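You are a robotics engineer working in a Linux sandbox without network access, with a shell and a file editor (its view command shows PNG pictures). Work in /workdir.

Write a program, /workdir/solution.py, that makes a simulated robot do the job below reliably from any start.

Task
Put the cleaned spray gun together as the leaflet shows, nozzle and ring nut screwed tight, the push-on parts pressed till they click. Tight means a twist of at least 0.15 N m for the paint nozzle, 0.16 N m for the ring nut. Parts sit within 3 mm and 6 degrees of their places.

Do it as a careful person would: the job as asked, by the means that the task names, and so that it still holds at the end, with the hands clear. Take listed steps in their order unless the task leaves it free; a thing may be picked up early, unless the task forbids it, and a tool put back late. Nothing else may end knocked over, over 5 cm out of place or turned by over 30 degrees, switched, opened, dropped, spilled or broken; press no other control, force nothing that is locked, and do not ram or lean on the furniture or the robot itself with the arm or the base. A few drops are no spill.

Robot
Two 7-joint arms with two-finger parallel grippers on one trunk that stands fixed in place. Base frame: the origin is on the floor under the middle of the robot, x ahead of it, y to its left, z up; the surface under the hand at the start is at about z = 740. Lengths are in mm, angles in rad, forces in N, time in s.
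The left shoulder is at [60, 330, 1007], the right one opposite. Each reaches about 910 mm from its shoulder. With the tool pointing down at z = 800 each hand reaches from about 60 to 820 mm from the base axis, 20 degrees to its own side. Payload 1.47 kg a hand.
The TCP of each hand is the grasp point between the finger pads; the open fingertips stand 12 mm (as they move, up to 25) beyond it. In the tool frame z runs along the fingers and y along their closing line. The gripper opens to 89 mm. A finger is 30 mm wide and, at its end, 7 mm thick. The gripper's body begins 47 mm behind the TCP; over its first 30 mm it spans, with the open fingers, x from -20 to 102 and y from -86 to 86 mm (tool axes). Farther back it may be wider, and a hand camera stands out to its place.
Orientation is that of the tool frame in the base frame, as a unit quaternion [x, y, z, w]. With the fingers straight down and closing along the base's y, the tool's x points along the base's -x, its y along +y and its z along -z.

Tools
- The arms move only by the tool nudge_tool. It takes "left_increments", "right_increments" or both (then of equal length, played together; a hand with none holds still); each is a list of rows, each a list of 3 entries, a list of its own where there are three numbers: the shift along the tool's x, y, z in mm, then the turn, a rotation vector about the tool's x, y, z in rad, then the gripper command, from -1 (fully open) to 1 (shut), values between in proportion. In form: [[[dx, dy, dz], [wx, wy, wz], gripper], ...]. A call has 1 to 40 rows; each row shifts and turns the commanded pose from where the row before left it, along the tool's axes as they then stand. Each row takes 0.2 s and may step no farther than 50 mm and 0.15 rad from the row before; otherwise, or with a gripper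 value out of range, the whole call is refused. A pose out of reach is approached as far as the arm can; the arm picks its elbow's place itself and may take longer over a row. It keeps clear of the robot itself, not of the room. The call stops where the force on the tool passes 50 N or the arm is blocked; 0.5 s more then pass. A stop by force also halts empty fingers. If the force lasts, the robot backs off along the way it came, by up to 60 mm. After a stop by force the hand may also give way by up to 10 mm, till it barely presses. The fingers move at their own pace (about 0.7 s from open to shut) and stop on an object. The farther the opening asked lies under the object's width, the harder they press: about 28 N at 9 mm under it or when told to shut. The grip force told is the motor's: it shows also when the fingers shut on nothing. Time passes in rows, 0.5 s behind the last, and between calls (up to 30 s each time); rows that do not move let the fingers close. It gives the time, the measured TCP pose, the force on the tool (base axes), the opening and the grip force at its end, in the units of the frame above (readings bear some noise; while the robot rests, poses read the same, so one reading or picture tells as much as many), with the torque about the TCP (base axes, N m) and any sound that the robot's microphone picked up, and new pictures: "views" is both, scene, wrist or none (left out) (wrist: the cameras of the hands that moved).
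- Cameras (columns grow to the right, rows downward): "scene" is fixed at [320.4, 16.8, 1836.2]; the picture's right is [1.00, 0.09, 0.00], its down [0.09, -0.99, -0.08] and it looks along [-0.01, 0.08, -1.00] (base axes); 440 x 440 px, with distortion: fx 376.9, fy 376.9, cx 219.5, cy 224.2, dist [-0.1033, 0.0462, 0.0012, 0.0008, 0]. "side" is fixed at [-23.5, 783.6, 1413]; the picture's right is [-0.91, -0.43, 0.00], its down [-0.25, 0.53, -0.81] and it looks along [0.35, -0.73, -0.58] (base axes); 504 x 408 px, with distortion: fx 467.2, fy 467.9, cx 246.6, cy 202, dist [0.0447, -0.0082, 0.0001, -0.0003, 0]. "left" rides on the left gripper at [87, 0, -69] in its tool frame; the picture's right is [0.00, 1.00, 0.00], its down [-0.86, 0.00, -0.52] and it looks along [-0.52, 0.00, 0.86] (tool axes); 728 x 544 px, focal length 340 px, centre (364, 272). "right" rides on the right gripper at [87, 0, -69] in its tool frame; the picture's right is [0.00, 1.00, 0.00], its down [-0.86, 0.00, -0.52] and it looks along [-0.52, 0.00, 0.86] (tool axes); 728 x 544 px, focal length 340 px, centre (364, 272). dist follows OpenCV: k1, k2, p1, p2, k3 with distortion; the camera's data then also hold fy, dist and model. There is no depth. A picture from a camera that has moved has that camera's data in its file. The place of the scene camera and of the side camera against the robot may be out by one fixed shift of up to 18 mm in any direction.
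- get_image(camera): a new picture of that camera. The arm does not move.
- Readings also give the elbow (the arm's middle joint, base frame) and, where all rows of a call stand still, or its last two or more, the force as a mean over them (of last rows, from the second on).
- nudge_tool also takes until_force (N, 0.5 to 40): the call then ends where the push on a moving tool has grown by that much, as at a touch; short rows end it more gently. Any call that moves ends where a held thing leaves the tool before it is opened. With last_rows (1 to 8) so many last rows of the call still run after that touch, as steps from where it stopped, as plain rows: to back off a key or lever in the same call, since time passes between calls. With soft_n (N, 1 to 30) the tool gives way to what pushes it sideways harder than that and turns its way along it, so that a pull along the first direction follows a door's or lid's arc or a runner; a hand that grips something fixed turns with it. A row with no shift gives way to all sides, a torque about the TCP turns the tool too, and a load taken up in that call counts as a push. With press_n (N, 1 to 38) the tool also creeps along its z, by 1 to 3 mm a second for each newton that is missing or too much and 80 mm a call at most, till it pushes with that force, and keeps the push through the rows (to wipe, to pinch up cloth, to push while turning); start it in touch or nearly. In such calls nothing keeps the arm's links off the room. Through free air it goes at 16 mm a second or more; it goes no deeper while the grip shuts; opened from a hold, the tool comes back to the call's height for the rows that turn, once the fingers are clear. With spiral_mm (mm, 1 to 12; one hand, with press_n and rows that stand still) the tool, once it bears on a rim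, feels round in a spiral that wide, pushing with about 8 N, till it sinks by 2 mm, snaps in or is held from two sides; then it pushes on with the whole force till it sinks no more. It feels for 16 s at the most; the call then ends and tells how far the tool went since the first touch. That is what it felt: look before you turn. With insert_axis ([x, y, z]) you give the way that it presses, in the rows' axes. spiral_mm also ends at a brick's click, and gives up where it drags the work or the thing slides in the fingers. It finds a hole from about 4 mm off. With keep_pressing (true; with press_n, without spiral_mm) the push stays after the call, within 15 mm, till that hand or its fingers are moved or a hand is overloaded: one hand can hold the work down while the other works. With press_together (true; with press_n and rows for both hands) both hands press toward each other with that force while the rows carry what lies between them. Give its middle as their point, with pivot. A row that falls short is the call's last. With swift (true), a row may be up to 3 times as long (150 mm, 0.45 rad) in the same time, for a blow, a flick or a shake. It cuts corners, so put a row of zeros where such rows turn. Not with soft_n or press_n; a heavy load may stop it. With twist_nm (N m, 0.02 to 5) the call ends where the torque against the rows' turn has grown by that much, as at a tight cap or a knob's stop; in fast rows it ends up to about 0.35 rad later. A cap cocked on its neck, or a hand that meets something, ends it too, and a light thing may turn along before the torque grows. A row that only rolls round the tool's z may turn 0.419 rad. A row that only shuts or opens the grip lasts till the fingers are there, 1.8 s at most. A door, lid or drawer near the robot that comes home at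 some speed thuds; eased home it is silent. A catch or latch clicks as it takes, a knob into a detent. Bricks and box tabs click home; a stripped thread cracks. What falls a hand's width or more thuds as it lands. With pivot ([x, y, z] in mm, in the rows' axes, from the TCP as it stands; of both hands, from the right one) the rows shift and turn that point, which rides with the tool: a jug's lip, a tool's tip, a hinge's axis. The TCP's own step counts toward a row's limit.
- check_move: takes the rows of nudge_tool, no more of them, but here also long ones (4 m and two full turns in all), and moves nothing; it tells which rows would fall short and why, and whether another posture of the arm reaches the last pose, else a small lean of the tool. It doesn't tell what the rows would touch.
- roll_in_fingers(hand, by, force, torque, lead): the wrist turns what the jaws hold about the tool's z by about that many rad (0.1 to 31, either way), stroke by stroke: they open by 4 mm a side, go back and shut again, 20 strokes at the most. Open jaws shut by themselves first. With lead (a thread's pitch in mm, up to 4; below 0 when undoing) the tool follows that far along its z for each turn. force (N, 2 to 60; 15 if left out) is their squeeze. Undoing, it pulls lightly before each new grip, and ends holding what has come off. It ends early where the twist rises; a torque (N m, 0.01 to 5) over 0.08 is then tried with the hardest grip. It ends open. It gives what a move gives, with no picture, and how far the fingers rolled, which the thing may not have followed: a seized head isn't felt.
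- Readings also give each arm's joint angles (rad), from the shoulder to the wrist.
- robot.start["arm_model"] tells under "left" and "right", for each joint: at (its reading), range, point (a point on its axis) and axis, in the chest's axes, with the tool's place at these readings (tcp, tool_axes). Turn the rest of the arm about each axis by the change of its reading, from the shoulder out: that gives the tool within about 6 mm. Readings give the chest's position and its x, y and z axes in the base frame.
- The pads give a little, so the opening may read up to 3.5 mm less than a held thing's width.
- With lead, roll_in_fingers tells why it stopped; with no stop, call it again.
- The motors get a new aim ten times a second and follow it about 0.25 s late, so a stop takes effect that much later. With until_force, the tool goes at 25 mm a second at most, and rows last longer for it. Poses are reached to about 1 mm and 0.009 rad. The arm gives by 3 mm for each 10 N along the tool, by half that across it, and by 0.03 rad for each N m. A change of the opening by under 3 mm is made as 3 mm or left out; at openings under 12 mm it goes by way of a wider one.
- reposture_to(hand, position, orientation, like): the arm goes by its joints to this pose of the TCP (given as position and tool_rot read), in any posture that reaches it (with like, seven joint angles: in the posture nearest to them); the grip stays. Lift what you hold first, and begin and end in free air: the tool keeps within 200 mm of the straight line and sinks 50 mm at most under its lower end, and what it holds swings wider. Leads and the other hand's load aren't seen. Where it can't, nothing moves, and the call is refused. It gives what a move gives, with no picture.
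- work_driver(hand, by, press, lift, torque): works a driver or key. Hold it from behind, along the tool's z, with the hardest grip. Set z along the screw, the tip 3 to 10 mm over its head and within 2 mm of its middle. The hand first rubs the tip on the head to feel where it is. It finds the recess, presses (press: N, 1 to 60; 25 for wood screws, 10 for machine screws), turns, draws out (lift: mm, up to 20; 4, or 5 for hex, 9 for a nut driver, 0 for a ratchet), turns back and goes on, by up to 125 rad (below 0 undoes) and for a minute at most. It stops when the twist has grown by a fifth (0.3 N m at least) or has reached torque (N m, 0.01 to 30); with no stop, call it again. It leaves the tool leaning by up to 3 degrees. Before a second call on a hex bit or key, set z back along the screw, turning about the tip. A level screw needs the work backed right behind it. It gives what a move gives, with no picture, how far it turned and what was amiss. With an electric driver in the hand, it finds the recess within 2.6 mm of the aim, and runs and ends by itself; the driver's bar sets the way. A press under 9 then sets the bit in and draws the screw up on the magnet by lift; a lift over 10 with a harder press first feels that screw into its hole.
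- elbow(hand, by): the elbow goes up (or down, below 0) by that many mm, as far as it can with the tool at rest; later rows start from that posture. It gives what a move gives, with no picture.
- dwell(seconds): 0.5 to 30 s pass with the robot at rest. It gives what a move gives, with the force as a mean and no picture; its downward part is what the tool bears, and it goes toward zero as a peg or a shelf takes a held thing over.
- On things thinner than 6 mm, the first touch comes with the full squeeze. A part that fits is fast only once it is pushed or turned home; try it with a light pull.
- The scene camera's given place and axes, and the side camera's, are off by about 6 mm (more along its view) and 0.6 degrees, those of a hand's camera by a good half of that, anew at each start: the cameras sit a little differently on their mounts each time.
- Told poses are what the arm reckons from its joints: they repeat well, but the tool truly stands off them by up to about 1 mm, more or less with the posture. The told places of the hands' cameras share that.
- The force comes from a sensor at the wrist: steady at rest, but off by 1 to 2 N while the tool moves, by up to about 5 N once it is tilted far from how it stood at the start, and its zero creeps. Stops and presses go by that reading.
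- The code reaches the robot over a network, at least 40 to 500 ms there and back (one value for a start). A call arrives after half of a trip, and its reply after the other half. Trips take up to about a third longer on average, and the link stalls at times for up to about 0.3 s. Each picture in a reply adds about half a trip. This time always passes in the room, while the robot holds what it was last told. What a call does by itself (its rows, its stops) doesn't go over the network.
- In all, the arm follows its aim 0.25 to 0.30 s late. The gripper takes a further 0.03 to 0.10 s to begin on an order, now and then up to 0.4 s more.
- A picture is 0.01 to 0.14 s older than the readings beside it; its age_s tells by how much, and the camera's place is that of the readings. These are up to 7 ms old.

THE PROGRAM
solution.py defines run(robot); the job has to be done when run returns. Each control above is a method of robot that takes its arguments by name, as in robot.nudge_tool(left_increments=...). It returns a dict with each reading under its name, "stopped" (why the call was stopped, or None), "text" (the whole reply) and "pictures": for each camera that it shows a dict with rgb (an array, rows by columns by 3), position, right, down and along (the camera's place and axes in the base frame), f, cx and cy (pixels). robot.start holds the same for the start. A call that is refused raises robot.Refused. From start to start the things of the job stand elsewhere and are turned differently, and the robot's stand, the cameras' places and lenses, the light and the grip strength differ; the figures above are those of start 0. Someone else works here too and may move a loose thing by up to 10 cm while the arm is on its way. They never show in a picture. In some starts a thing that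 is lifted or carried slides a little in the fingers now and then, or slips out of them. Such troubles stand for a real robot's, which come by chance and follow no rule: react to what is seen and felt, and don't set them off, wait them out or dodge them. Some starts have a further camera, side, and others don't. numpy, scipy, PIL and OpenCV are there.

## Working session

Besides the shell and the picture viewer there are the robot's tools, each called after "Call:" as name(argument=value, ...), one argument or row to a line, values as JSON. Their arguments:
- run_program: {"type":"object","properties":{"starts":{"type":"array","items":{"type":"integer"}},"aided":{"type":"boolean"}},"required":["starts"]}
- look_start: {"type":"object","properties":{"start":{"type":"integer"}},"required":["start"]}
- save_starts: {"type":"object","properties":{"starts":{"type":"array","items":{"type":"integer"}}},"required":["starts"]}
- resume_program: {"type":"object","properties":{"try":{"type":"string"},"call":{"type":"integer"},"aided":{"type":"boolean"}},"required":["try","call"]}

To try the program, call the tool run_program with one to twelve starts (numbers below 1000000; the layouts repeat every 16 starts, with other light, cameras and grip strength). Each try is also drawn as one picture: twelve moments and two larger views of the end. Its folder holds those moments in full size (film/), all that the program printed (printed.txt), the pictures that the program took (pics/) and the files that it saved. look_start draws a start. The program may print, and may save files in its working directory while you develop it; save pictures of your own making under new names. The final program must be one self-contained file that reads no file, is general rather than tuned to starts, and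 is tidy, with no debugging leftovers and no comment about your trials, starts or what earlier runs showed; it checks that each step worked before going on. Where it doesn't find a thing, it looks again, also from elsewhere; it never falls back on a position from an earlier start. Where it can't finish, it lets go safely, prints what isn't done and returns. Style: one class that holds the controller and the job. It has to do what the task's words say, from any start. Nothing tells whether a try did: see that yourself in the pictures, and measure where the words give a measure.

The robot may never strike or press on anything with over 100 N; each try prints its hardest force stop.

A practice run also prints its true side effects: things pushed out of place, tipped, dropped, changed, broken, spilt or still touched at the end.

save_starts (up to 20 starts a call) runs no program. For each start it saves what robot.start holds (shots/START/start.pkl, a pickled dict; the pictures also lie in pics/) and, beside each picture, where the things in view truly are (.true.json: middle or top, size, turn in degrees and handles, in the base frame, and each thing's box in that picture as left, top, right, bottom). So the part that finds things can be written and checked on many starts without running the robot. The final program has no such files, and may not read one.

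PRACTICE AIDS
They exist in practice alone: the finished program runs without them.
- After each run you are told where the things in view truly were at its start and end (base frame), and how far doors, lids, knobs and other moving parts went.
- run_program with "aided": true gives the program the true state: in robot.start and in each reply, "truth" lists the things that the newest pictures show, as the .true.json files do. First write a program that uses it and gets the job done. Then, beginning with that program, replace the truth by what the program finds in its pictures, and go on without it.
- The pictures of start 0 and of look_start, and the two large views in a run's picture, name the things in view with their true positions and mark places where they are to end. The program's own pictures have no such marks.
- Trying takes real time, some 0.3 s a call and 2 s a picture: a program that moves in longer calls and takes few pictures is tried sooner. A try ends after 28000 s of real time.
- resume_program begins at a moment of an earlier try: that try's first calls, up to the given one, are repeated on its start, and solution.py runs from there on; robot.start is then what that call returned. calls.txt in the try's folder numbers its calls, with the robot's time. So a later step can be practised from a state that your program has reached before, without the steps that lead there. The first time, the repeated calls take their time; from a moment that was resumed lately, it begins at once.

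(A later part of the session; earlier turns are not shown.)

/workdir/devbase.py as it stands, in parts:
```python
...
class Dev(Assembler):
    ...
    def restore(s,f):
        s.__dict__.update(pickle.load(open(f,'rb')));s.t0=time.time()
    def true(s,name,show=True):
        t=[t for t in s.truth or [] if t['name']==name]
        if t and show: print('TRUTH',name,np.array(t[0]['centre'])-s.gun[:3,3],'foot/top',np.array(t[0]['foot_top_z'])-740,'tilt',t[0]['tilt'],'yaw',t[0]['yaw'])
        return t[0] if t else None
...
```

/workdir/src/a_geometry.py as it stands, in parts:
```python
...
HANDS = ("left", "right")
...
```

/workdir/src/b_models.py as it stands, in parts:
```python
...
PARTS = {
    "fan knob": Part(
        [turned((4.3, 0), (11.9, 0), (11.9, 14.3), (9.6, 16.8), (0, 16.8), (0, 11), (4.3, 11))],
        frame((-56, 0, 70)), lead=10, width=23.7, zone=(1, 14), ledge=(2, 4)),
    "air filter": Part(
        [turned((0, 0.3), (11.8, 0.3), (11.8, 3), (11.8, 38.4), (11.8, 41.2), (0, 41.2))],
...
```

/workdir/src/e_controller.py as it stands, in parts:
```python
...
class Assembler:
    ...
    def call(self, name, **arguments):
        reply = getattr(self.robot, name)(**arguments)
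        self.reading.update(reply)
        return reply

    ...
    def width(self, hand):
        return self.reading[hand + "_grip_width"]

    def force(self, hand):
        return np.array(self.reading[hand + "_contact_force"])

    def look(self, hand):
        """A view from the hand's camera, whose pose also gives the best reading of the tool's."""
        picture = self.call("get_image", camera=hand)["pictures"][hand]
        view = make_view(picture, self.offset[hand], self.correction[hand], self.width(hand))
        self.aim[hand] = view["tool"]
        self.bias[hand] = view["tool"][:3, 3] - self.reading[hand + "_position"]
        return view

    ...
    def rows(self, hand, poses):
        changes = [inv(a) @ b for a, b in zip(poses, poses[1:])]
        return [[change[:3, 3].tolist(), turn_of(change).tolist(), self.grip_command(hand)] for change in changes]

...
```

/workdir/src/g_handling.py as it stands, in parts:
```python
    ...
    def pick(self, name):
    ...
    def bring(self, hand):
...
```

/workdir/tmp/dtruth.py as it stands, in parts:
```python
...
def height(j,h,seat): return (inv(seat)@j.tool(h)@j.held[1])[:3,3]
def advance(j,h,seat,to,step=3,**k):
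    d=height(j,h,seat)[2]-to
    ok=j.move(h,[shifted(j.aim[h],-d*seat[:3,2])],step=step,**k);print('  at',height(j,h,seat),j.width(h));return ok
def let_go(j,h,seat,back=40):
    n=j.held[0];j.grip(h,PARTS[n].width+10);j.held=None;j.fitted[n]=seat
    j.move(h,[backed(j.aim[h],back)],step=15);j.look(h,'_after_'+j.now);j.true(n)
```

```bash
cd /workdir && cat src/c_vision.py src/d_grasps.py
```

```text
# ---------------------------------------------------------------- pictures
# A view is a dict: the picture, the camera's pose, and what may hide things in it.

def told_pose(picture):
    axes = np.array([picture["right"], picture["down"], picture["along"]]).T
    return frame(picture["position"], Rotation.from_matrix(axes).as_rotvec())


def make_view(picture, offset, correction, width):
    rgb = np.asarray(picture["rgb"], np.float32)
    soft = cv2.GaussianBlur(rgb, (0, 0), 1.0)
    gx, gy = cv2.Sobel(soft, -1, 1, 0) / 8, cv2.Sobel(soft, -1, 0, 1) / 8
    power = (gx * gx + gy * gy).sum(2)
    floor = 1.5 + 2 * np.sqrt(np.median(power))
    lines = np.dstack([(gx * gx - gy * gy).sum(2), 2 * (gx * gy).sum(2)]) / (np.sqrt(power)[..., None] + floor) ** 2
    told = shifted(told_pose(picture), offset)
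    tool = told @ inv(MOUNT)
    return dict(rgb=cv2.GaussianBlur(rgb, (0, 0), 0.6), lines=lines.astype(np.float32), floor=floor,
                told=told, pose=told @ correction, tool=tool, fingers=placed(fingers(width, 0.7), tool),
                f=picture["f"], centre=np.array([picture["cx"], picture["cy"]]) - 0.5)


def project(view, points):
    """Pixels and depths of points."""
    local = (points - view["pose"][:3, 3]) @ view["pose"][:3, :3]
    return local[..., :2] / np.maximum(local[..., 2:], 1.0) * view["f"] + view["centre"], local[..., 2]


def sample(image, pixels):
    flat = pixels.reshape(-1, pixels.shape[-2], 2).astype(np.float32)
    values = cv2.remap(image, flat[..., 0], flat[..., 1], cv2.INTER_LINEAR, borderMode=cv2.BORDER_CONSTANT)
    return values.reshape(pixels.shape[:-1] + image.shape[2:])


def in_sight(view, points, cover=(), border=5):
    pixels, depth = project(view, points)
    size = np.array(view["rgb"].shape[1::-1])
    inside = (pixels > border).all(1) & (pixels < size - border).all(1) & (depth > 20)
    inside[inside] = ~hidden(view["fingers"] + list(cover), points[inside], view["pose"][:3, 3])
    return inside


def outline(view, shape, cover=(), spacing=2.5):
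    """The visible edges of a placed shape: points, pixels, normals in the picture and weights."""
    eye = view["pose"][:3, 3]
    points, tangents, contour = edges(shape, eye, spacing * norm(shape[0][1][:3, 3] - eye) / view["f"])
    keep = in_sight(view, points, cover)
    points, tangents, contour = points[keep], tangents[keep], contour[keep]
    pixels, depth = project(view, points)
    along = (project(view, points + 0.1 * tangents)[0] - pixels) * (10 * depth / view["f"])[:, None]
    length = np.maximum(norm(along, axis=1), 1e-9)
    normals = np.stack([along[:, 1], -along[:, 0]], 1) / length[:, None]
    return points, pixels, normals, np.minimum(length, 1) * np.where(contour, 1.0, 0.4)


def agreement(view, pixels, normals, weights):
    """How well the picture's edges run along the given ones, from -1 to 1."""
    wanted = np.stack([normals[:, 0] ** 2 - normals[:, 1] ** 2, 2 * normals[:, 0] * normals[:, 1]], 1)
    return (sample(view["lines"], pixels) * wanted).sum(-1) @ weights / (weights.sum() + 2)


def best_shift(view, pixels, normals, weights, reach):
    """The shift of an outline, in pixels, that suits the picture best, and the agreement there."""
    steps = np.arange(-reach, reach + 1, 1.0 if reach < 12 else 1.5)
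    shifts = np.stack(np.meshgrid(steps, steps), -1).reshape(-1, 2)
    scores = agreement(view, pixels + shifts[:, None], normals, weights)
    return shifts[scores.argmax()], scores.max()


def nearest_edges(view, pixels, normals, reach):
    """For each outline pixel, the offset of the picture's edge along its normal and how clear that edge is."""
    offsets = np.arange(-reach - 1, reach + 1.01, 0.25)
    across = pixels[:, None] + offsets[:, None] * normals[:, None]
    along = normals[:, None, ::-1] * (1, -1)
    colours = sum(sample(view["rgb"], across + k * along) for k in (-1, 0, 1)) / 3
    slope = norm(colours[:, 6:] - colours[:, :-6], axis=2)
    before, here, after, offsets = slope[:, :-2], slope[:, 1:-1], slope[:, 2:], offsets[4:-4]
    merit = ((here > before) & (here >= after)) * np.sqrt(here) * np.exp(-0.5 * (offsets / (0.6 * reach)) ** 2)
    best = np.arange(len(pixels)), merit.argmax(1)
    bend = np.minimum(before[best] - 2 * here[best] + after[best], -1e-6)
    offset = offsets[best[1]] + 0.25 * np.clip(0.5 * (before[best] - after[best]) / bend, -1, 1)
    return offset, np.clip(here[best] / view["floor"] / 5 - 0.25, 0, 1) * (merit[best] > 0)


def fit(shape, pose, views, leeway, cover=(), reaches=(4, 3, 2, 1.5, 1.5), axes=np.eye(3), expected=None):
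    """Move a shape's pose till its edges lie on those in the views.

    leeway: how far, along and about the axes, the pose may plausibly lie from the expected one (mm, rad).
    """
    expected = pose if expected is None else expected
    middle = np.mean([apply(at, bounds(kind, figures).mean(0)) for kind, at, figures in shape[:1]], 0)
    stiffness = 1 / np.array(leeway, float) ** 2
    for reach in reaches:
        centre = apply(pose, middle)
        rows, misses, weights = [], [], []
        for view in views:
            points, pixels, normals, weight = outline(view, placed(shape, pose), cover)
            if len(points) < 8:
                continue
            offset, clearness = nearest_edges(view, pixels, normals, reach)
            camera = view["pose"][:3, :3]
            depth = project(view, points)[1][:, None]
            pull = (view["f"] * normals @ camera[:, :2].T
                    - np.outer(((pixels - view["centre"]) * normals).sum(1), camera[:, 2])) / depth
            rows.append(np.hstack([pull @ axes, np.cross(points - centre, pull) @ axes]))
            misses.append(offset)
            weights.append(weight * clearness)
        if not rows:
            break
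        rows, misses, weights = np.vstack(rows), np.concatenate(misses), np.concatenate(weights)
        gone = np.concatenate([(centre - apply(expected, middle)) @ axes, turn_of(pose @ inv(expected)) @ axes])
        change = np.zeros(6)
        for _ in range(5):
            trust = weights / (1 + ((misses - rows @ change) / (0.3 * reach)) ** 2) / (0.5 + 0.5 * reach)
            change = np.linalg.solve(rows.T @ (rows * trust[:, None]) + np.diag(stiffness),
                                     rows.T @ (trust * misses) - stiffness * gone)
        pose = frame(centre + axes @ change[:3], axes @ change[3:]) @ shifted(pose, -centre)
    return pose


def support(shape, pose, views, cover=()):
    """The agreement of a placed shape with the views, and how much outline that rests on."""
    total = amount = 0.0
    for view in views:
        _, pixels, normals, weights = outline(view, placed(shape, pose), cover)
        if len(pixels):
            total += agreement(view, pixels, normals, weights) * weights.sum()
            amount += weights.sum()
    return total / max(amount, 1e-9), amount


def slide(shape, pose, view, reach, plane=UP, cover=()):
    """Slide a shape, square to a direction, to where its outline suits the view best."""
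    points, pixels, normals, weights = outline(view, placed(shape, pose), cover, 4.0)
    if len(points) < 6:
        return pose, -1.0
    shift, score = best_shift(view, pixels, normals, weights, reach)
    centre, eye = points.mean(0), view["pose"][:3, 3]
    ray = view["pose"][:3, :3] @ np.append((project(view, centre)[0] + shift - view["centre"]) / view["f"], 1)
    return shifted(pose, eye + ray * ((centre - eye) @ plane) / (ray @ plane) - centre), score


def onto_level(view, pixels, height):
    """Where the rays through the pixels meet a level plane."""
    rays = np.concatenate([(pixels - view["centre"]) / view["f"], np.ones(np.shape(pixels)[:-1] + (1,))], -1)
    rays, eye = rays @ view["pose"][:3, :3].T, view["pose"][:3, 3]
    return eye + rays * (height - eye[2]) / np.minimum(rays[..., 2:], -1e-3)


def teal_spots(view):
    """The places on the table under the two largest patches of the gun's colour."""
    red, green, blue = view["rgb"].transpose(2, 0, 1)
    teal = ((green > 1.4 * red + 8) & (blue > 1.3 * red + 8) & (green > 0.75 * blue)).astype(np.uint8)
    _, _, stats, centres = cv2.connectedComponentsWithStats(cv2.dilate(teal, np.ones((5, 5), np.uint8)))
    largest = 1 + np.argsort(-stats[1:, cv2.CC_STAT_AREA])[:2]
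    return onto_level(view, centres[largest], TABLE_HEIGHT + 70) - 70 * UP


def hand_eye(sightings, gun):
    """The camera's correction and the gun's pose that best explain (told camera, gun as seen) pairs."""
    middle = frame((0, 0, 110))

    def misses(x):
        errors = [inv(gun @ frame(x[6:9], x[9:]) @ middle) @ told @ frame(x[:3], x[3:6]) @ seen @ middle
                  for told, seen in sightings]
        return np.concatenate([np.append(error[:3, 3], 120 * turn_of(error)) for error in errors]
                              + [0.05 * x[:3], 20 * x[3:6]])

    x = least_squares(misses, np.zeros(12), loss="soft_l1", f_scale=0.3, x_scale=([1] * 3 + [0.01] * 3) * 2).x
    found = gun @ frame(x[6:9], x[9:]) @ middle
    return frame(x[:3], x[3:6]), frame(found[:3, 3], turn_of(found) * UP) @ inv(middle)


# ---------------------------------------------------------------- ways to hold a part

@lru_cache(None)
def holds(name, slant):
    """Poses of a part in the tool frame, its axis slanted towards the camera, firmest first.

    Gives the poses, their firmness (1 is full) and whether the fingers stay over the part's ledge.
    """
    part = PARTS[name]
    sin, cos = np.sin(radians(slant)), np.cos(radians(slant))
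    middle = np.mean(part.zone)
    along = np.linspace(*part.zone, 25) - middle
    length = part.zone[1] - part.zone[0]
    across, depth = [grid.reshape(-1, 1) for grid in np.meshgrid(np.arange(-18.0, 19), np.arange(-12, 16.1, 0.5))]
    inside = np.clip(np.minimum(15 - abs(across + along * sin), depth + along * cos - 0.5), 0, 3) / 3
    firmness = np.minimum(inside.mean(1) * length / min(length, 9), 1)
    offside = abs(((across + along * sin) * inside).sum(1)) / np.maximum(inside.sum(1), 1e-9)
    merit = firmness + 0.1 * inside.mean(1) - 0.002 * offside - 0.0005 * depth[:, 0]
    x, z = np.array([(x, 0) for x in range(-15, 16)] + [(x, z) for x in (-15, 15) for z in range(1, 60)]).T
    heights, sideways = middle + (x - across) * sin + (z - depth) * cos, (x - across) * cos - (z - depth) * sin
    over = ((heights >= part.ledge[0]) | (abs(sideways) > part.ledge[1])).all(1)
    order = [i for i in np.argsort(-merit) if firmness[i] > 0.2]
    poses = np.tile(frame(turn=(0, -radians(slant), 0)) @ frame((0, 0, middle), (np.pi, 0, 0)), (len(order), 1, 1))
    poses[:, 0, 3] += across[order, 0]
    poses[:, 2, 3] += fingertip(part.width) - depth[order, 0]
    return poses, firmness[order], over[order]


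def firmest_hold(name, pose, slant, floor, direct):
    """Which of the holds is the firmest that keeps the fingers off the floor and, if direct, off the gun."""
    part = PARTS[name]
    poses, _, over = holds(name, slant)
    allowed = np.flatnonzero(over | (not direct))
    tips = np.vstack([fingertip_edges(part.width), fingertip_edges(part.width + 10)])
    tools = pose @ inv(poses[allowed])
    while len(allowed):
        gaps = distances(floor, apply(tools[0], tips), 2)
        if gaps.min() > 1.2:
            return allowed[0]
        still = distances(floor, apply(tools[0], tips[gaps.argmin()]) + tools[:, :3, 3] - tools[0, :3, 3], 2) > 1.2
        still[0] = False
        allowed, tools = allowed[still], tools[still]
    return None


def spun(pose, step=15):
    """The pose turned about its own axis in steps, beginning with its y level."""
    level = np.cross(UP, pose[:3, 2]) if abs(pose[2, 2]) < 0.995 else np.array([0.0, 1.0, 0.0])
    first = np.arctan2(-level @ pose[:3, 0], level @ pose[:3, 1])
    return [pose @ frame(turn=(0, 0, first + spin)) for spin in radians(np.arange(0, 360, step))]


def lean_of(tool):
    return np.degrees(angle_between(tool[:3, 2], -UP))


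def crowding(room):
    """The cost of passing this near to things."""
    return max(8 - room, 0) ** 2 / 6 if room > 1.5 else np.inf


def cheapest(options, true_cost):
    """Yield (cost, option) in order of true cost, which is worked out late and is never under the guessed one."""
    queue = [(guess, index, False, option) for index, (guess, option) in enumerate(options)]
    heapq.heapify(queue)
    while queue:
        cost, index, known, option = heapq.heappop(queue)
        if known:
            yield cost, option
            continue
        extra, option = true_cost(option)
        if extra < np.inf:
            heapq.heappush(queue, (cost + extra, index, True, option))
```

```bash
cd /workdir && cat src/e_controller.py src/f_planning.py src/g_handling.py
```

```text
class Setback(Exception):
    """A step didn't work out."""


class Assembler:
    """Drives both arms and puts the spray gun together."""

    def __init__(self, robot):
        self.robot = robot
        self.reading = dict(robot.start)
        self.arm_model = robot.start["arm_model"]
        self.bias = {hand: np.zeros(3) for hand in HANDS}
        self.aim = {hand: self.tool(hand) for hand in HANDS}
        self.opening = {hand: OPEN for hand in HANDS}
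        self.correction = {hand: np.eye(4) for hand in HANDS}
        self.offset = {hand: np.zeros(3) for hand in HANDS}
        self.parked = set()
        self.held = None
        self.gun = None
        self.leaflet = []
        self.loose = {}
        self.fitted = {}

    # ------------------------------------------------------------ readings

    def call(self, name, **arguments):
        reply = getattr(self.robot, name)(**arguments)
        self.reading.update(reply)
        return reply

    def tool(self, hand):
        turn = Rotation.from_quat(self.reading[hand + "_tool_rot"]).as_rotvec()
        return frame(self.reading[hand + "_position"] + self.bias[hand], turn)

    def width(self, hand):
        return self.reading[hand + "_grip_width"]

    def force(self, hand):
        return np.array(self.reading[hand + "_contact_force"])

    def look(self, hand):
        """A view from the hand's camera, whose pose also gives the best reading of the tool's."""
        picture = self.call("get_image", camera=hand)["pictures"][hand]
        view = make_view(picture, self.offset[hand], self.correction[hand], self.width(hand))
        self.aim[hand] = view["tool"]
        self.bias[hand] = view["tool"][:3, 3] - self.reading[hand + "_position"]
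        return view

    # ------------------------------------------------------------ motion

    def bearing(self, hand, tool):
        """The direction from the shoulder to the wrist."""
        x, y, _ = apply(tool, (0, 0, -247)) - self.arm_model[hand]["point"][0]
        return np.arctan2(y, x)

    def grip_command(self, hand):
        return float(np.clip(1 - 2 * self.opening[hand] / OPEN, -1, 1))

    def path(self, hand, waypoints, step, turn_step):
        """Poses through the waypoints, turning the way round that keeps the wrist off its stop."""
        wrist = np.sign(self.arm_model[hand]["axis"][6][2]) * self.reading[hand + "_joint angles"][6]
        poses = [self.aim[hand]]
        for goal in waypoints:
            start = poses[-1]
            (lean0, azimuth0), (lean1, azimuth1) = lean_and_azimuth(start), lean_and_azimuth(goal)
            swept = wrap(self.bearing(hand, goal) - self.bearing(hand, start))
            turn = wrap(azimuth1 - azimuth0)
            if abs(turn) > 0.3:
                turn = wrap(wrist + turn - swept) - wrist + swept
            wrist += turn - swept
            shift = goal[:3, 3] - start[:3, 3]
            count = int(np.ceil(max(norm(shift) / step, (abs(turn) + norm(lean1 - lean0)) / turn_step, 0.5)))
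            poses += [frame(start[:3, 3] + t * shift, lean0 + t * (lean1 - lean0))
                      @ pointing_down((0, 0, 0), azimuth0 + t * turn) for t in np.arange(1, count + 1) / count]
            if count > 2 and goal is not waypoints[-1]:
                poses.append(goal)
        return poses

    def rows(self, hand, poses):
        changes = [inv(a) @ b for a, b in zip(poses, poses[1:])]
        return [[change[:3, 3].tolist(), turn_of(change).tolist(), self.grip_command(hand)] for change in changes]

    def reachable(self, hand, waypoints):
        rows = self.rows(hand, self.path(hand, waypoints, 150.0, 0.5))
        try:
            return "every row is in reach" in self.robot.check_move(**{hand + "_increments": rows})["text"]
        except self.robot.Refused:
            return False

    def move(self, hand, waypoints, step=45.0, **options):
        """Go through the waypoints; tells whether the hand got to the last."""
        self.parked.discard(hand)
        rows = self.rows(hand, self.path(hand, waypoints, step, 0.14))
        for first in range(0, len(rows), 40):
            reply = self.call("nudge_tool", **{hand + "_increments": rows[first:first + 40]}, **options)
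            if reply["stopped"]:
                break
        goal, tool = waypoints[-1], self.tool(hand)
        miss = inv(goal) @ tool
        arrived = not reply["stopped"] and norm(miss[:3, 3]) < 6 and norm(turn_of(miss)) < 0.04
        self.aim[hand] = goal if arrived else tool
        return arrived

    def grip(self, hand, width):
        self.opening[hand] = width
        self.call("nudge_tool", **{hand + "_increments": self.rows(hand, [np.eye(4)] * 2)})
        return self.width(hand)

    def reposture(self, hand, position, lean=0.0):
        """Go by the joints to a pose high over the table, with the elbow up and the wrist mid-range."""
        goal = pointing_down(position, 0.0, lean)
        sense = np.sign(self.arm_model[hand]["axis"][0][2])
        like = [sense * self.bearing(hand, goal), -0.7, 0.0, 2.4, 0.0, 1.2, 0.0]
        self.call("reposture_to", hand=hand, position=list(map(float, position)), like=like,
                  orientation=Rotation.from_matrix(goal[:3, :3]).as_quat().tolist())
        self.aim[hand] = self.tool(hand)
        self.parked.discard(hand)

    def park(self, hand):
        if hand not in self.parked:
            self.move(hand, [raised(self.aim[hand], 1070)])
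            self.reposture(hand, (380, 420 if hand == "left" else -400, 1090))
            self.parked.add(hand)

    # ------------------------------------------------------------ the gun

    def find_gun(self, view):
        """The best placing of the gun in a view from above, and its agreement with the picture."""
        found = []
        for spot in teal_spots(view):
            for yaw in radians([0, -15, 15, -30, 30]):
                for offset in (-50, 0, 50):
                    guess = frame(spot, (0, 0, yaw)) @ frame((0, offset, 0))
                    found.append(slide(GUN + GUN_REST, guess, view, 30))
        fits = []
        for pose, _ in sorted(found, key=lambda item: -item[1])[:4]:
            pose = slide(GUN + GUN_REST, pose, view, 8)[0]
            pose = fit(GUN + GUN_REST, pose, [view], (20, 20, 3, 0.01, 0.01, 0.3), reaches=(6, 6, 4, 3, 2))
            fits.append((pose, support(GUN + GUN_REST, pose, [view])[0]))
        return max(fits, key=lambda item: item[1], default=(None, 0.0))

    def calibrate(self, hand):
        """Look at the gun from round about, to learn where it stands and how the camera sits on its mount."""
        sightings = []
        ahead = self.bearing(hand, pointing_down(self.gun[:3, 3], 0))
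        for azimuth, lean in ((0, 0), (60, 25), (120, 0), (120, 25), (-60, 25), (-120, 0), (-120, 25)):
            azimuth, lean = ahead + radians(azimuth), radians(lean)
            goal = pointing_down(self.gun[:3, 3] + 195 * UP, azimuth, lean) @ frame((40 * lean, 0, 0))
            self.move(hand, [goal])
            view = self.look(hand)
            pose = slide(GUN, self.gun, view, 24, cover=placed(GUN_REST, self.gun))[0]
            pose = fit(GUN, pose, [view], (10, 10, 10, 0.03, 0.03, 0.03), placed(GUN_REST, pose),
                       (6, 4, 3, 2, 1.5, 1.5))
            if support(GUN, pose, [view], placed(GUN_REST, pose))[0] > 0.35:
                sightings.append((view["told"], inv(view["pose"]) @ pose))
        if len(sightings) < 4:
            raise Setback("the gun isn't seen clearly")
        self.correction[hand], gun = hand_eye(sightings, self.gun)
        return gun

    # ------------------------------------------------------------ planning

    def floor(self):
        return placed(TABLE + MATS + HOLDERS + GUN_REST[:1], self.gun)

    def obstacles(self, without=None):
        shape = placed(hull(GUN[:4]) + GUN_REST[1:] + NEIGHBOURS, self.gun) + self.leaflet
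        for name, pose in {**self.loose, **self.fitted}.items():
            if name != without:
                shape += placed(hull(PARTS[name].shape), pose)
        return shape

    def awkwardness(self, hand, tool):
        """A cost for a leaning tool, a wrist near its stop and a reach across to the other side."""
        twist = np.degrees(abs(wrap(lean_and_azimuth(tool)[1] - self.bearing(hand, tool))))
        across = tool[1, 3] * (-1 if hand == "left" else 1)
        return lean_of(tool) / 12 + (lean_of(tool) / 35) ** 2 + twist / 300 + (max(twist - 110, 0) / 25) ** 2 + max(across + 50, 0) / 150

    def seatings(self, hand, name, held):
        """Yield (cost, tool pose) for letting go of a held part on the gun, cheapest first."""
        part = PARTS[name]
        seat = self.gun @ part.seat @ frame((0, 0, part.short))
        poses = [seat, seat @ frame(turn=(0, 0, np.pi))] if name == "air cap" else spun(seat)
        tools = [pose @ inv(held) for pose in poses]
        solids = packed(self.obstacles(name) + self.floor())

        def cost(tool):
            way = [shifted(tool, back * seat[:3, 2]) for back in (5, part.lead + 15)]
            return crowding(clearance(solids, way, part.width + 8)), tool

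        return cheapest([(self.awkwardness(hand, tool), tool) for tool in tools if lean_of(tool) < 100], cost)

    def grasps(self, name, hands, goals, direct=True):
        """Yield (hand, grasp, goal) tool poses for a loose part, best first; goals rates where a hold can take it."""
        part, pose = PARTS[name], self.loose[name]
        shape = self.obstacles(name)
        solids, floor = packed(shape), packed(self.floor())
        middle = apply(pose, [(0, 0, np.mean(part.zone))])

        @lru_cache(None)
        def onward(hand, slant, index):
            return next(goals(hand, name, holds(name, slant)[0][index]), (np.inf, None))

        def cost(option):
            hand, slant, turned_pose = option
            index = firmest_hold(name, turned_pose, slant, floor, direct)
            if index is None:
                return np.inf, None
            tool = turned_pose @ inv(holds(name, slant)[0][index])
            hover = backed(tool, HOVER)
            way = [backed(tool, by) for by in (0, 20, 40)] + [shifted(hover, up * UP) for up in (0, 40, 80, 140)]
            extra = crowding(clearance(solids, way, part.width + 10))
            if extra == np.inf or clearance(floor, [backed(tool, 4)], part.width + 10) < 1:
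                return np.inf, None
            extra += 8 * (1 - holds(name, slant)[1][index]) + 3 * hidden(shape, middle, (hover @ MOUNT)[:3, 3])[0]
            return extra + onward(hand, slant, index)[0], (hand, tool, onward(hand, slant, index)[1])

        options = []
        for slant in range(-90, 91, 15) if direct else range(-180, 180, 15):
            for turned_pose in spun(pose):
                tool = turned_pose @ inv(holds(name, slant)[0][0])
                if lean_of(tool) < 50:
                    options += [(self.awkwardness(hand, tool), (hand, slant, turned_pose)) for hand in hands]
        return (option for _, option in cheapest(options, cost))

    def route(self, hand, goal):
        """Waypoints to a goal, by the lowest height at which the hand and its load clear everything."""
        start = self.aim[hand]
        name, held = self.held or (None, None)
        solids = packed(self.obstacles(name) + self.floor())
        load = apply(held, surface(PARTS[name].shape, 6)) if name else np.zeros((1, 3))

        def room(tool):
            return clearance(solids, [tool], self.opening[hand], distances(solids, apply(tool, load), 15).min())

        needed = min(room(start), room(goal)) - 1
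        for height in TABLE_HEIGHT + np.arange(135, 340, 25):
            waypoints = [raised(start, height), raised(goal, height), goal]
            if all(room(tool) >= needed for tool in self.path(hand, waypoints, 25, 0.2)):
                break
        return waypoints

    def travel(self, hand, goal):
        self.park(HANDS[hand == "left"])
        if not self.move(hand, self.route(hand, goal)):
            raise Setback("the arm didn't get there")

    # ------------------------------------------------------------ handling

    def cover(self, without=None):
        """What may hide a part from the camera."""
        shape = placed(GUN + GUN_REST + HOLDERS, self.gun)
        for name, pose in {**self.loose, **self.fitted}.items():
            if name != without:
                shape += placed(PARTS[name].shape, pose)
        return shape

    def refit(self, name, pose, views, reach=14):
        shape, cover = PARTS[name].shape, self.cover(name)
        pose = slide(shape, pose, views[-1], reach, cover=cover)[0]
        pose = fit(shape, pose, views, (5, 5, 1.5, 0.1, 0.1, 0.2), cover, (6, 4, 3, 2, 1.5))
        return pose, support(shape, pose, views[-1:], cover)[0]

    def plan_pick(self, name):
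        for attempt, (hand, tool, goal) in enumerate(self.grasps(name, HANDS, self.seatings)):
            self.park(HANDS[hand == "left"])
            hover = backed(tool, HOVER)
            way = [raised(hover, 960), hover, tool, hover, raised(hover, 960), raised(goal, 980), goal]
            if self.reachable(hand, way):
                return hand, tool
            if attempt > 30:
                break
        raise Setback("no way to take it")

    def pick(self, name):
        part = PARTS[name]
        hand, tool = self.plan_pick(name)
        held = inv(tool) @ self.loose[name]
        print('plan', hand, tool[:3, 3], 'lean', lean_of(tool), 'az', np.degrees(lean_and_azimuth(tool)[1]), held[:3, 3], held[:3, 2])
        self.opening[hand] = part.width + 10
        self.travel(hand, backed(tool, HOVER))
        views = [self.look(hand)]
        pose, score = self.refit(name, self.loose[name], views)
        print('refit', pose[:3, 3] - self.loose[name][:3, 3], pose[:3, 2], round(score, 2))
        tool = onto(self.loose[name], pose) @ tool
        self.move(hand, [backed(tool, 25)])
        views.append(self.look(hand))
        self.loose[name], score = self.refit(name, pose, views, 4)
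        print('refit', self.loose[name][:3, 3] - pose[:3, 3], self.loose[name][:3, 2], round(score, 2))
        tool = onto(pose, self.loose[name]) @ tool
        self.move(hand, [backed(tool, 20), tool], until_force=3)
        held = inv(self.tool(hand)) @ self.loose[name]
        self.grip(hand, part.width - 3)
        self.grip(hand, 0)
        self.held = name, held
        del self.loose[name]
        self.move(hand, [backed(self.aim[hand], HOVER)], step=20)
        self.held_in(self.look(hand))
        return hand

    def held_in(self, view):
        """Where a view shows the held part."""
        name, held = self.held
        shape, axes = PARTS[name].shape, view["tool"][:3, :3]
        expected = view["tool"] @ held
        pose = slide(shape, expected, view, 10, axes[:, 0])[0]
        pose = fit(shape, pose, [view], (2, 0.5, 3, 0.01, 0.1, 0.1 if name == "air cap" else 0.01), axes=axes,
                   reaches=(5, 4, 3, 2, 1.5, 1.5), expected=expected)
        self.held = name, inv(view["tool"]) @ pose
        print('held', held[:3, 3], held[:3, 2] * 57.3, '->', self.held[1][:3, 3], self.held[1][:3, 2] * 57.3,
              round(support(shape, pose, [view])[0], 2))
        return pose

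    def gun_in(self, view, load=()):
        cover = placed(GUN_REST, self.gun) + list(load)
        for name, pose in self.fitted.items():
            cover += placed(PARTS[name].shape, pose)
        return fit(GUN, self.gun, [view], (1, 1, 0.5, 0.002, 0.002, 0.002), cover, (4, 3, 2, 1.5))

    def line_up(self, hand, height):
        """Bring the held part onto its seat's axis, this far from the seat; gives the seat's pose."""
        name = self.held[0]
        for _ in range(4):
            view = self.look(hand)
            pose = self.held_in(view)
            gun = self.gun_in(view, placed(PARTS[name].shape, pose))
            seat = gun @ PARTS[name].seat
            goal = seat @ frame((0, 0, height))
            miss = (inv(goal) @ pose)[:3, 3]
            print('line', miss, 'gun', gun[:3, 3] - self.gun[:3, 3])
            self.move(hand, [onto(pose, goal) @ self.aim[hand]])
            if norm(miss) < 1.0:
                break
        return seat

    def bring(self, hand):
        name, held = self.held
        part = PARTS[name]
        axis = (self.gun @ part.seat)[:3, 2]
        for _, tool in self.seatings(hand, name, held):
            goal = shifted(tool, (part.lead + 12 - part.short) * axis)
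            if self.reachable(hand, self.route(hand, goal) + [tool]):
                print('seating', tool[:3, 3], 'lean', lean_of(tool), 'az', np.degrees(lean_and_azimuth(tool)[1]))
                self.travel(hand, goal)
                return self.line_up(hand, part.lead + 5)
        raise Setback("no way to its place")
```

```bash
cd /workdir && cat build.py devbase.py tmp/dtruth.py tmp/d4.py tmp/d1.py tmp/common.py
```

```text
import glob,sys
src=''.join(open(f).read() for f in sorted(glob.glob('/workdir/src/[a-y]_*.py')))
if len(sys.argv)>1: src+='\n\n'+open('/workdir/devbase.py').read()+open(sys.argv[1]).read()
else: src+=open('/workdir/src/z_run.py').read()
open('/workdir/solution.py','w').write(src); compile(src,'s','exec'); print(src.count('\n'),'lines')
import os,pickle,sys,time,traceback
np.set_printoptions(suppress=True,precision=2,linewidth=200)
class Dev(Assembler):
    n=0; calls=0; verbose=True
    def __init__(s,robot):
        s.out=sys.stdout; sys.stdout=open('log.txt','w',buffering=1); os.makedirs('my',exist_ok=True); s.t0=time.time()
        robot.start.setdefault('arm_model',None)
        super().__init__(robot)
    def look(s,hand,tag=''):
        v=super().look(hand); p=s.reading['pictures'][hand]; s.truth=s.reading.get('truth'); s.n+=1
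        q=dict(p); q['rgb']=None
        tag=tag or '_'+sys._getframe(1).f_code.co_name+'_'+getattr(s,'now','')
        name=f'my/{s.n:03d}{tag}'
        cv2.imwrite(name+'.png',np.asarray(p['rgb'])[:,:,::-1])
        pickle.dump(dict(pic=q,truth=s.truth,hand=hand,width=s.width(hand),offset=s.offset[hand],correction=s.correction[hand],gun=s.gun,tool=s.tool(hand),loose=dict(s.loose),fitted=dict(s.fitted),held=s.held,leaflet=s.leaflet),open(name+'.pkl','wb'))
        if s.verbose: print('look',hand,name)
        v['n']=s.n
        return v
    def call(s,name,**k):
        r=super().call(name,**k); s.calls+=1
        if name not in('get_image',):
            import re
            extra=[l for l in r['text'].split('\n') if not re.match(r'(time|left|right|chest)[ _:]',l) and l.strip()]
            if extra: print('   >>',name,' | '.join(extra)[:400])
        return r
    def reachable(s,h,w):
        s.calls+=1; ok=super().reachable(h,w)
        if not ok: print('unreachable',h,[(p[:3,3].round().tolist(),np.degrees(lean_and_azimuth(p)[1]).round()) for p in w[-3:]])
        return ok
    def checkpoint(s,name):
        s.call('dwell',seconds=0.5)
        pickle.dump({k:v for k,v in s.__dict__.items() if k not in('robot','out','reading')},open(f'my/ck_{name}.ck','wb'));print('CHECKPOINT',name,s.calls,s.reading['time'])
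    def restore(s,f):
        s.__dict__.update(pickle.load(open(f,'rb')));s.t0=time.time()
    def true(s,name,show=True):
        t=[t for t in s.truth or [] if t['name']==name]
        if t and show: print('TRUTH',name,np.array(t[0]['centre'])-s.gun[:3,3],'foot/top',np.array(t[0]['foot_top_z'])-740,'tilt',t[0]['tilt'],'yaw',t[0]['yaw'])
        return t[0] if t else None
    def move(s,h,w,*a,**k):
        ok=super().move(h,w,*a,**k)
        if s.verbose or not ok: print('move',h,ok,w[-1][:3,3],s.tool(h)[:3,3]-w[-1][:3,3],s.force(h),k or '',s.reading['stopped'] or '',s.reading[h+'_joint angles'] if not ok else '')
        return ok
    def grip(s,h,w):
        r=super().grip(h,w)
        if s.verbose: print('grip',h,round(w,1),r,s.reading[h+'_grasp_force'],s.force(h))
        return r
def truth_pose(t):
    n=t['name'];h=t['size'][2];c=np.array(t['centre'],float);yaw=radians(t['yaw'])
    if t['tilt']>45:
        P=frame(c,(0,0,yaw))@frame(turn=(radians(t['tilt']),0,0))
    else: P=frame(c,(0,0,yaw))
    if n in('tube strainer','cup gasket'): P=P@frame(turn=(np.pi,0,0))
    return P@frame((0,0,-h/2))
def leaflet_shape(pose):
    return placed([block((0,-210,0),(2,210,325),frame(turn=(0,0.62,0))),block((185,-210,0),(193,210,265))],pose)
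def start_up(j,hands=('right','left')):
    j.park('right')
    j.reposture('left',(420,100,1060),0.54)
    v=j.look('left','_top'); j.gun,sc=j.find_gun(v)
    T={t['name']:t for t in j.robot.start['truth']};T.update({t['name']:t for t in j.truth})
    for h in hands:
        o='left' if h=='right' else 'right'
        j.park(o)
        j.move(h,[pointing_down(j.gun[:3,3]+(0,0,320),0)])
        g=j.calibrate(h);print(h,j.correction[h][:3,3],turn_of(j.correction[h])*1000,g[:3,3],turn_of(g)*1000,time.time()-j.t0)
        if h==hands[0]: j.gun=g
        else: j.offset[h]=j.gun[:3,3]-g[:3,3]
        j.move(h,[shifted(j.aim[h],120*UP)])
    T.update({t['name']:t for t in j.robot.get_image(camera='scene')['truth']})
    for n in PARTS:
        if n in T: j.loose[n]=truth_pose(T[n])
    t=T.get('leaflet',dict(centre=j.gun[:3,3]+(260,-30,0),yaw=-90))
    j.leaflet=leaflet_shape(frame((*t['centre'][:2],740),(0,0,radians(t['yaw']+90)))@frame((-96,0,0)))
    return T

def height(j,h,seat): return (inv(seat)@j.tool(h)@j.held[1])[:3,3]
def advance(j,h,seat,to,step=3,**k):
    d=height(j,h,seat)[2]-to
    ok=j.move(h,[shifted(j.aim[h],-d*seat[:3,2])],step=step,**k);print('  at',height(j,h,seat),j.width(h));return ok
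def let_go(j,h,seat,back=40):
    n=j.held[0];j.grip(h,PARTS[n].width+10);j.held=None;j.fitted[n]=seat
    j.move(h,[backed(j.aim[h],back)],step=15);j.look(h,'_after_'+j.now);j.true(n)
def truth_pose(t):
    n=t['name'];h=t['size'][2];c=np.array(t['centre'],float);yaw=radians(t['yaw'])
    if t['tilt']>45:
        P=frame(c,(0,0,yaw))@frame(turn=(radians(t['tilt']),0,0))
    else: P=frame(c,(0,0,yaw))
    if n in('tube strainer','cup gasket'): P=P@frame(turn=(np.pi,0,0))
    return P@frame((0,0,-h/2))
def leaflet_shape(pose):
    return placed([block((0,-210,0),(2,210,325),frame(turn=(0,0.62,0))),block((185,-210,0),(193,210,265))],pose)
def start_up(j,hands=('right','left')):
    j.park('right')
    j.reposture('left',(420,100,1060),0.54)
    v=j.look('left','_top'); j.gun,sc=j.find_gun(v)
    T={t['name']:t for t in j.robot.start['truth']};T.update({t['name']:t for t in j.truth})
    for h in hands:
        o='left' if h=='right' else 'right'
        j.park(o)
        j.move(h,[pointing_down(j.gun[:3,3]+(0,0,320),0)])
        g=j.calibrate(h);print(h,j.correction[h][:3,3],turn_of(j.correction[h])*1000,g[:3,3],turn_of(g)*1000,time.time()-j.t0)
        if h==hands[0]: j.gun=g
        else: j.offset[h]=j.gun[:3,3]-g[:3,3]
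        j.move(h,[shifted(j.aim[h],120*UP)])
    T.update({t['name']:t for t in j.robot.get_image(camera='scene')['truth']})
    for n in PARTS:
        if n in T: j.loose[n]=truth_pose(T[n])
    t=T.get('leaflet',dict(centre=j.gun[:3,3]+(260,-30,0),yaw=-90))
    j.leaflet=leaflet_shape(frame((*t['centre'][:2],740),(0,0,radians(t['yaw']+90)))@frame((-96,0,0)))
    return T

def height(j,h,seat): return (inv(seat)@j.tool(h)@j.held[1])[:3,3]
def advance(j,h,seat,to,step=3,**k):
    d=height(j,h,seat)[2]-to
    ok=j.move(h,[shifted(j.aim[h],-d*seat[:3,2])],step=step,**k);print('  at',height(j,h,seat),j.width(h));return ok
def let_go(j,h,seat,back=40):
    n=j.held[0];j.grip(h,PARTS[n].width+10);j.held=None;j.fitted[n]=seat
    j.move(h,[backed(j.aim[h],back)],step=15);j.look(h,'_after_'+j.now);j.true(n)
def run(robot):
    j=Dev(robot)
    try:
        j.verbose=False;T=start_up(j);j.verbose=True
        j.checkpoint('start')
        for n in list(PARTS)[:6]:
            j.now=n.split()[1];print('=====',n,time.time()-j.t0);p=PARTS[n]
            h=j.pick(n);seat=j.bring(h)
            j.checkpoint(j.now)
            advance(j,h,seat,p.short-(3 if not p.short else 0),until_force=3)
            if not p.short and 'stem' not in n:
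                advance(j,h,seat,-4,step=1,until_force=10)
                advance(j,h,seat,-7,step=1,until_force=12)
            let_go(j,h,seat)
        j.checkpoint('end')
        print(time.time()-j.t0)
    except Exception: traceback.print_exc(file=sys.stdout)
def run(robot):
    j=Dev(robot)
    try:
        j.park('right');print(j.reading['right_joint angles'],j.tool('right')[:3,3])
        j.reposture('left',(420,100,1060),0.54);print(j.reading['left_joint angles'],j.tool('left')[:3,3])
        v=j.look('left','_top'); j.gun,sc=j.find_gun(v); print(j.gun[:3,3],turn_of(j.gun),sc,time.time()-j.t0)
        for h,ys in(('left',(90,250,410)),('right',(-90,-250))):
            j.move(h,[pointing_down(j.gun[:3,3]+(0,0,320),0)])
            j.calibrate(h);print(h,j.correction[h][:3,3],turn_of(j.correction[h])*1000,j.gun[:3,3],turn_of(j.gun)*1000,time.time()-j.t0)
            j.move(h,[shifted(j.aim[h],50*UP)])
            for x,yy in((60,ys),(-90,ys[::-1])):
                for y in yy:
                    p=apply(j.gun,(x,y,215));p[0]=max(p[0],360)
                    j.move(h,[pointing_down(p,0,0.54)]);j.look(h,'_survey')
            j.move(h,[shifted(j.aim[h],120*UP)])
            j.park(h);print(j.reading[h+'_joint angles'])
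        print(time.time()-j.t0)
    except Exception: traceback.print_exc(file=sys.stdout)
import sys,pickle,time,glob,os
_src=''.join(open(f).read() for f in sorted(glob.glob('/workdir/src/[a-c]_*.py')))
exec(compile(_src,'src','exec'))
np.set_printoptions(suppress=True,precision=2,linewidth=170)
MOUNT0=frame((86.75,0,-69.45))@frame(turn=(0,-0.5435,0))@frame(turn=(0,0,np.pi/2))
def overlay(view,shape,cover=(),size=330,pad=1.25,rot=False,label='',colour=(0,255,0),gain=1.0,centre=None,span=None):
    pts,px,n,w=outline(view,shape,cover,2.0)
    allp=project(view,surface(shape,8))[0]
    c=(allp.min(0)+allp.max(0))/2 if centre is None else centre;r=np.ptp(allp,axis=0).max()/2*pad if span is None else span
    s=size/(2*r)*(-1 if rot else 1)
    M=np.array([[s,0,size/2-s*c[0]],[0,s,size/2-s*c[1]]])
    im=cv2.warpAffine((255*(np.clip(view['rgb']/255,0,1))**(1/gain)).astype(np.uint8)[:,:,::-1],M,(size,size),flags=cv2.INTER_CUBIC)
    for p in px@M[:,:2].T+M[:,2]: cv2.circle(im,(int(round(p[0]*16)),int(round(p[1]*16))),12,colour,-1,cv2.LINE_AA,4)
    cv2.putText(im,label,(4,14),0,0.45,(0,255,255),1)
    return im
def tile(ims,cols,out):
    ims=list(ims)
    while len(ims)%cols: ims.append(np.zeros_like(ims[0]))
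    cv2.imwrite(out,np.vstack([np.hstack(ims[i:i+cols]) for i in range(0,len(ims),cols)]))
def load(f,width=None):
    d=pickle.load(open(f[:-4]+'.pkl','rb'));p=dict(d['pic']);p['rgb']=cv2.imread(f[:-4]+'.png')[:,:,::-1]
    v=make_view(p,d.get('offset',np.zeros(3)),d['correction'],d['width']);v['d']=d;v['file']=f;return v
def full(n): return [k for k in PARTS if k.split()[1]==n][0]
```

```bash
cd /workdir && ls runs/011_start3 runs/011_start3/my | head -120; ls runs/007_start0/my; cat runs/011_start3/calls.txt | sed -n '36,66p' | cut -c1-150; ls shots; cat shots/3/*scene*.true.json 2>/dev/null | head -c 1500; ls shots/3 shots/3/*
```

```text
runs/011_start3:
calls.txt
film
film.png
log.txt
my
pics
printed.txt
solution.py

runs/011_start3/my:
001_top.pkl
001_top.png
002_calibrate_.pkl
002_calibrate_.png
003_calibrate_.pkl
003_calibrate_.png
004_calibrate_.pkl
004_calibrate_.png
005_calibrate_.pkl
005_calibrate_.png
006_calibrate_.pkl
006_calibrate_.png
007_calibrate_.pkl
007_calibrate_.png
008_calibrate_.pkl
008_calibrate_.png
009_calibrate_.pkl
009_calibrate_.png
010_calibrate_.pkl
010_calibrate_.png
011_calibrate_.pkl
011_calibrate_.png
012_calibrate_.pkl
012_calibrate_.png
013_calibrate_.pkl
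013_calibrate_.png
014_calibrate_.pkl
014_calibrate_.png
015_calibrate_.pkl
015_calibrate_.png
016_pick_knob.pkl
016_pick_knob.png
017_pick_knob.pkl
017_pick_knob.png
018_pick_knob.pkl
018_pick_knob.png
019_line_up_knob.pkl
019_line_up_knob.png
020_line_up_knob.pkl
020_line_up_knob.png
021_line_up_knob.pkl
021_line_up_knob.png
022_after_knob.pkl
022_after_knob.png
023_pick_filter.pkl
023_pick_filter.png
024_pick_filter.pkl
024_pick_filter.png
025_pick_filter.pkl
025_pick_filter.png
026_line_up_filter.pkl
026_line_up_filter.png
027_line_up_filter.pkl
027_line_up_filter.png
028_after_filter.pkl
028_after_filter.png
029_pick_cover.pkl
029_pick_cover.png
030_pick_cover.pkl
030_pick_cover.png
031_pick_cover.pkl
031_pick_cover.png
032_line_up_cover.pkl
032_line_up_cover.png
033_line_up_cover.pkl
033_line_up_cover.png
034_after_cover.pkl
034_after_cover.png
035_pick_spring.pkl
035_pick_spring.png
036_pick_spring.pkl
036_pick_spring.png
037_pick_spring.pkl
037_pick_spring.png
038_line_up_spring.pkl
038_line_up_spring.png
039_line_up_spring.pkl
039_line_up_spring.png
040_after_spring.pkl
040_after_spring.png
041_pick_stem.pkl
041_pick_stem.png
042_pick_stem.pkl
042_pick_stem.png
043_pick_stem.pkl
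043_pick_stem.png
044_line_up_stem.pkl
044_line_up_stem.png
045_line_up_stem.pkl
045_line_up_stem.png
046_after_stem.pkl
046_after_stem.png
047_pick_seal.pkl
047_pick_seal.png
048_pick_seal.pkl
048_pick_seal.png
049_pick_seal.pkl
049_pick_seal.png
050_line_up_seal.pkl
050_line_up_seal.png
051_line_up_seal.pkl
051_line_up_seal.png
052_after_seal.pkl
052_after_seal.png
ck_cover.ck
ck_end.ck
ck_filter.ck
ck_knob.ck
ck_seal.ck
001_top.pkl
001_top.png
002.pkl
002.png
003.pkl
003.png
004.pkl
004.png
005.pkl
005.png
006.pkl
006.png
007.pkl
007.png
008.pkl
008.png
009_survey.pkl
009_survey.png
010_survey.pkl
010_survey.png
011_survey.pkl
011_survey.png
012_survey.pkl
012_survey.png
013_survey.pkl
013_survey.png
014_survey.pkl
014_survey.png
015.pkl
015.png
016.pkl
016.png
017.pkl
017.png
018.pkl
018.png
019.pkl
019.png
020.pkl
020.png
021.pkl
021.png
022_survey.pkl
022_survey.png
023_survey.pkl
023_survey.png
024_survey.pkl
024_survey.png
025_survey.pkl
025_survey.png
36 73.1 s nudge_tool
37 73.2 s get_image
38 75.2 s nudge_tool
39 75.4 s get_image
40 77.3 s nudge_tool
41 77.5 s get_image
42 78.8 s dwell
43 80.4 s nudge_tool
44 83.2 s reposture_to
45 83.4 s check_move
46 87.5 s nudge_tool
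47 87.7 s get_image
48 89.0 s nudge_tool
49 89.2 s get_image
50 91.2 s nudge_tool
51 92.5 s nudge_tool
52 93.8 s nudge_tool
53 95.5 s nudge_tool
54 95.7 s get_image
55 96.1 s check_move
56 102.4 s nudge_tool
57 102.5 s get_image
58 103.7 s nudge_tool
59 103.9 s get_image
60 105.1 s nudge_tool
61 105.3 s get_image
62 106.4 s nudge_tool
63 107.6 s dwell
64 109.1 s nudge_tool
65 111.0 s nudge_tool
66 114.5 s nudge_tool
0
1
10
11
12
13
14
15
2
3
4
5
6
7
8
9
shots/3/start.pkl

shots/3:
pics
start.pkl

shots/3/pics:
000_left.json
000_left.png
000_left.true.json
000_right.json
000_right.png
000_right.true.json
000_scene.json
000_scene.png
000_scene.true.json
000_side.json
000_side.png
000_side.true.json
```

View /workdir/start0/pics/000_right.png

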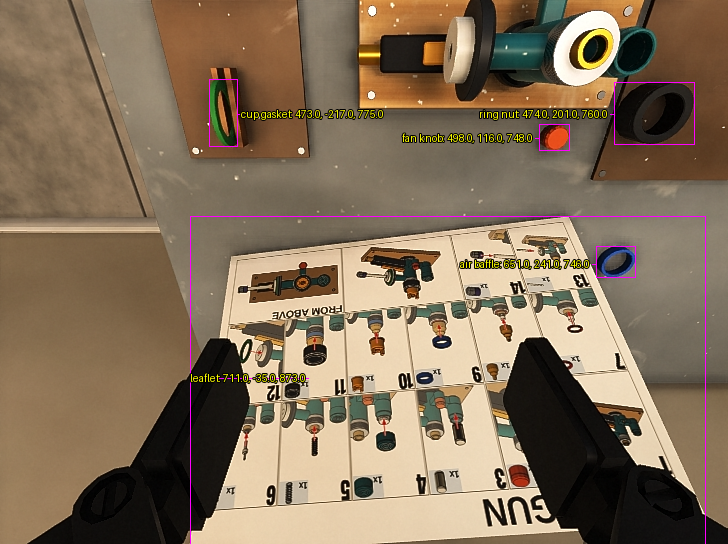

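```bash
cd /workdir && grep -n "dwell" runs/011_start3/calls.txt; cat > tmp/d5.py <<'EOF'
exec(open('/workdir/tmp/dtruth.py').read())
def still(j,h,n=3,**k):
    r=j.call('nudge_tool',**{h+'_increments':j.rows(h,[np.eye(4)]*(n+1))},**k)
    print('still',k,j.force(h),j.reading[h+'_ft_torque'],j.width(h),r['stopped'],j.reading['time']);return r
def run(robot):
    j=Dev(robot)
    try:
        j.restore('/workdir/runs/011_start3/my/ck_knob.ck')
        n='fan knob';p=PARTS[n];h=[h for h in HANDS if j.opening[h]==0][0]
        seat=j.gun@p.seat
        advance(j,h,seat,-3,until_force=3)
        for f in (8,14,20,28,36):
            r=still(j,h,5,press_n=f);print(height(j,h,seat));j.look(h);j.true(n)
        print(r['text']);print(r.keys())
        let_go(j,h,seat)
        j.verbose=False
        for n in list(PARTS)[1:3]:
            j.now=n.split()[1];print('=====',n,time.time()-j.t0);p=PARTS[n]
            h=j.pick(n);seat=j.bring(h)
            advance(j,h,seat,p.short-(3 if not p.short else 0),until_force=3)
            if not p.short:
                for f in (8,14,20,28,36):
                    r=still(j,h,5,press_n=f);print(height(j,h,seat));j.look(h);j.true(n)
            let_go(j,h,seat)
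    except Exception: traceback.print_exc(file=sys.stdout)
EOF
python3 build.py tmp/d5.py
```

```text
42:42 78.8 s dwell
63:63 107.6 s dwell
88:88 140.7 s dwell
109:109 165.9 s dwell
132:132 192.9 s dwell
153:153 215.3 s dwell
174:174 240.0 s dwell
179:179 245.5 s dwell
1033 lines
```

Call:
resume_program(
  try="011_start3",
  call=63,
  aided=true,
)

```text
start 3: the program ran to its end; ended at 184 s after 66 calls; force stops 0; side effects: none; picture: runs/012_start3/film.png
truly, at the start (base frame, mm): valve spring middle [473.0, 211.0, 764.0], turned 81.0 degrees; valve stem middle [476.0, 99.0, 772.0], turned 140.0 degrees; nozzle seal middle [325.0, 240.0, 757.0], turned -90.0 degrees; air baffle middle [362.0, 13.0, 746.0], turned -118.0 degrees; air cap middle [646.0, 278.0, 761.0], turned 146.0 degrees; air filter middle [561.0, 201.0, 767.0], turned 96.0 degrees; paint nozzle middle [514.0, 323.0, 754.0], turned 43.0 degrees; ring nut middle [420.0, 153.0, 760.0], turned -85.0 degrees; filter cover middle [331.0, 357.0, 750.0], turned 12.0 degrees; fan knob middle [534.0, -13.0, 748.0], turned 62.0 degrees; cup gasket middle [523.0, -317.0, 775.0], turned -180.0 degrees; suction tube middle [414.0, -310.0, 763.0], turned 0.0 degrees; tube strainer middle [331.0, -314.0, 764.0], turned 180.0 degrees; flow cup middle [510.0, 460.0, 781.0], turned -90.0 degrees; paint sieve middle [410.0, 460.0, 762.0], turned -90.0 degrees; bubble level middle [330.0, 460.0, 759.0], turned -90.0 degrees
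truly, at the end (base frame, mm): valve spring middle [473.0, 211.0, 764.0], turned 81.0 degrees; valve stem middle [476.0, 99.0, 772.0], turned 140.0 degrees; nozzle seal middle [325.0, 240.0, 757.0], turned -90.0 degrees; air baffle middle [362.0, 13.0, 746.0], turned -118.0 degrees; air cap middle [646.0, 278.0, 761.0], turned 146.0 degrees; air filter middle [475.0, 20.0, 811.0], turned 60.0 degrees; paint nozzle middle [514.0, 323.0, 754.0], turned 43.0 degrees; ring nut middle [420.0, 153.0, 760.0], turned -85.0 degrees; filter cover middle [475.0, 20.0, 827.0], turned -46.0 degrees; fan knob middle [419.0, -40.0, 819.0], turned -160.0 degrees; cup gasket middle [523.0, -317.0, 775.0], turned -180.0 degrees; suction tube middle [414.0, -310.0, 763.0], turned 0.0 degrees; tube strainer middle [331.0, -314.0, 764.0], turned 180.0 degrees; leaflet middle [747.0, -39.0, 873.0], turned -84.0 degrees
```

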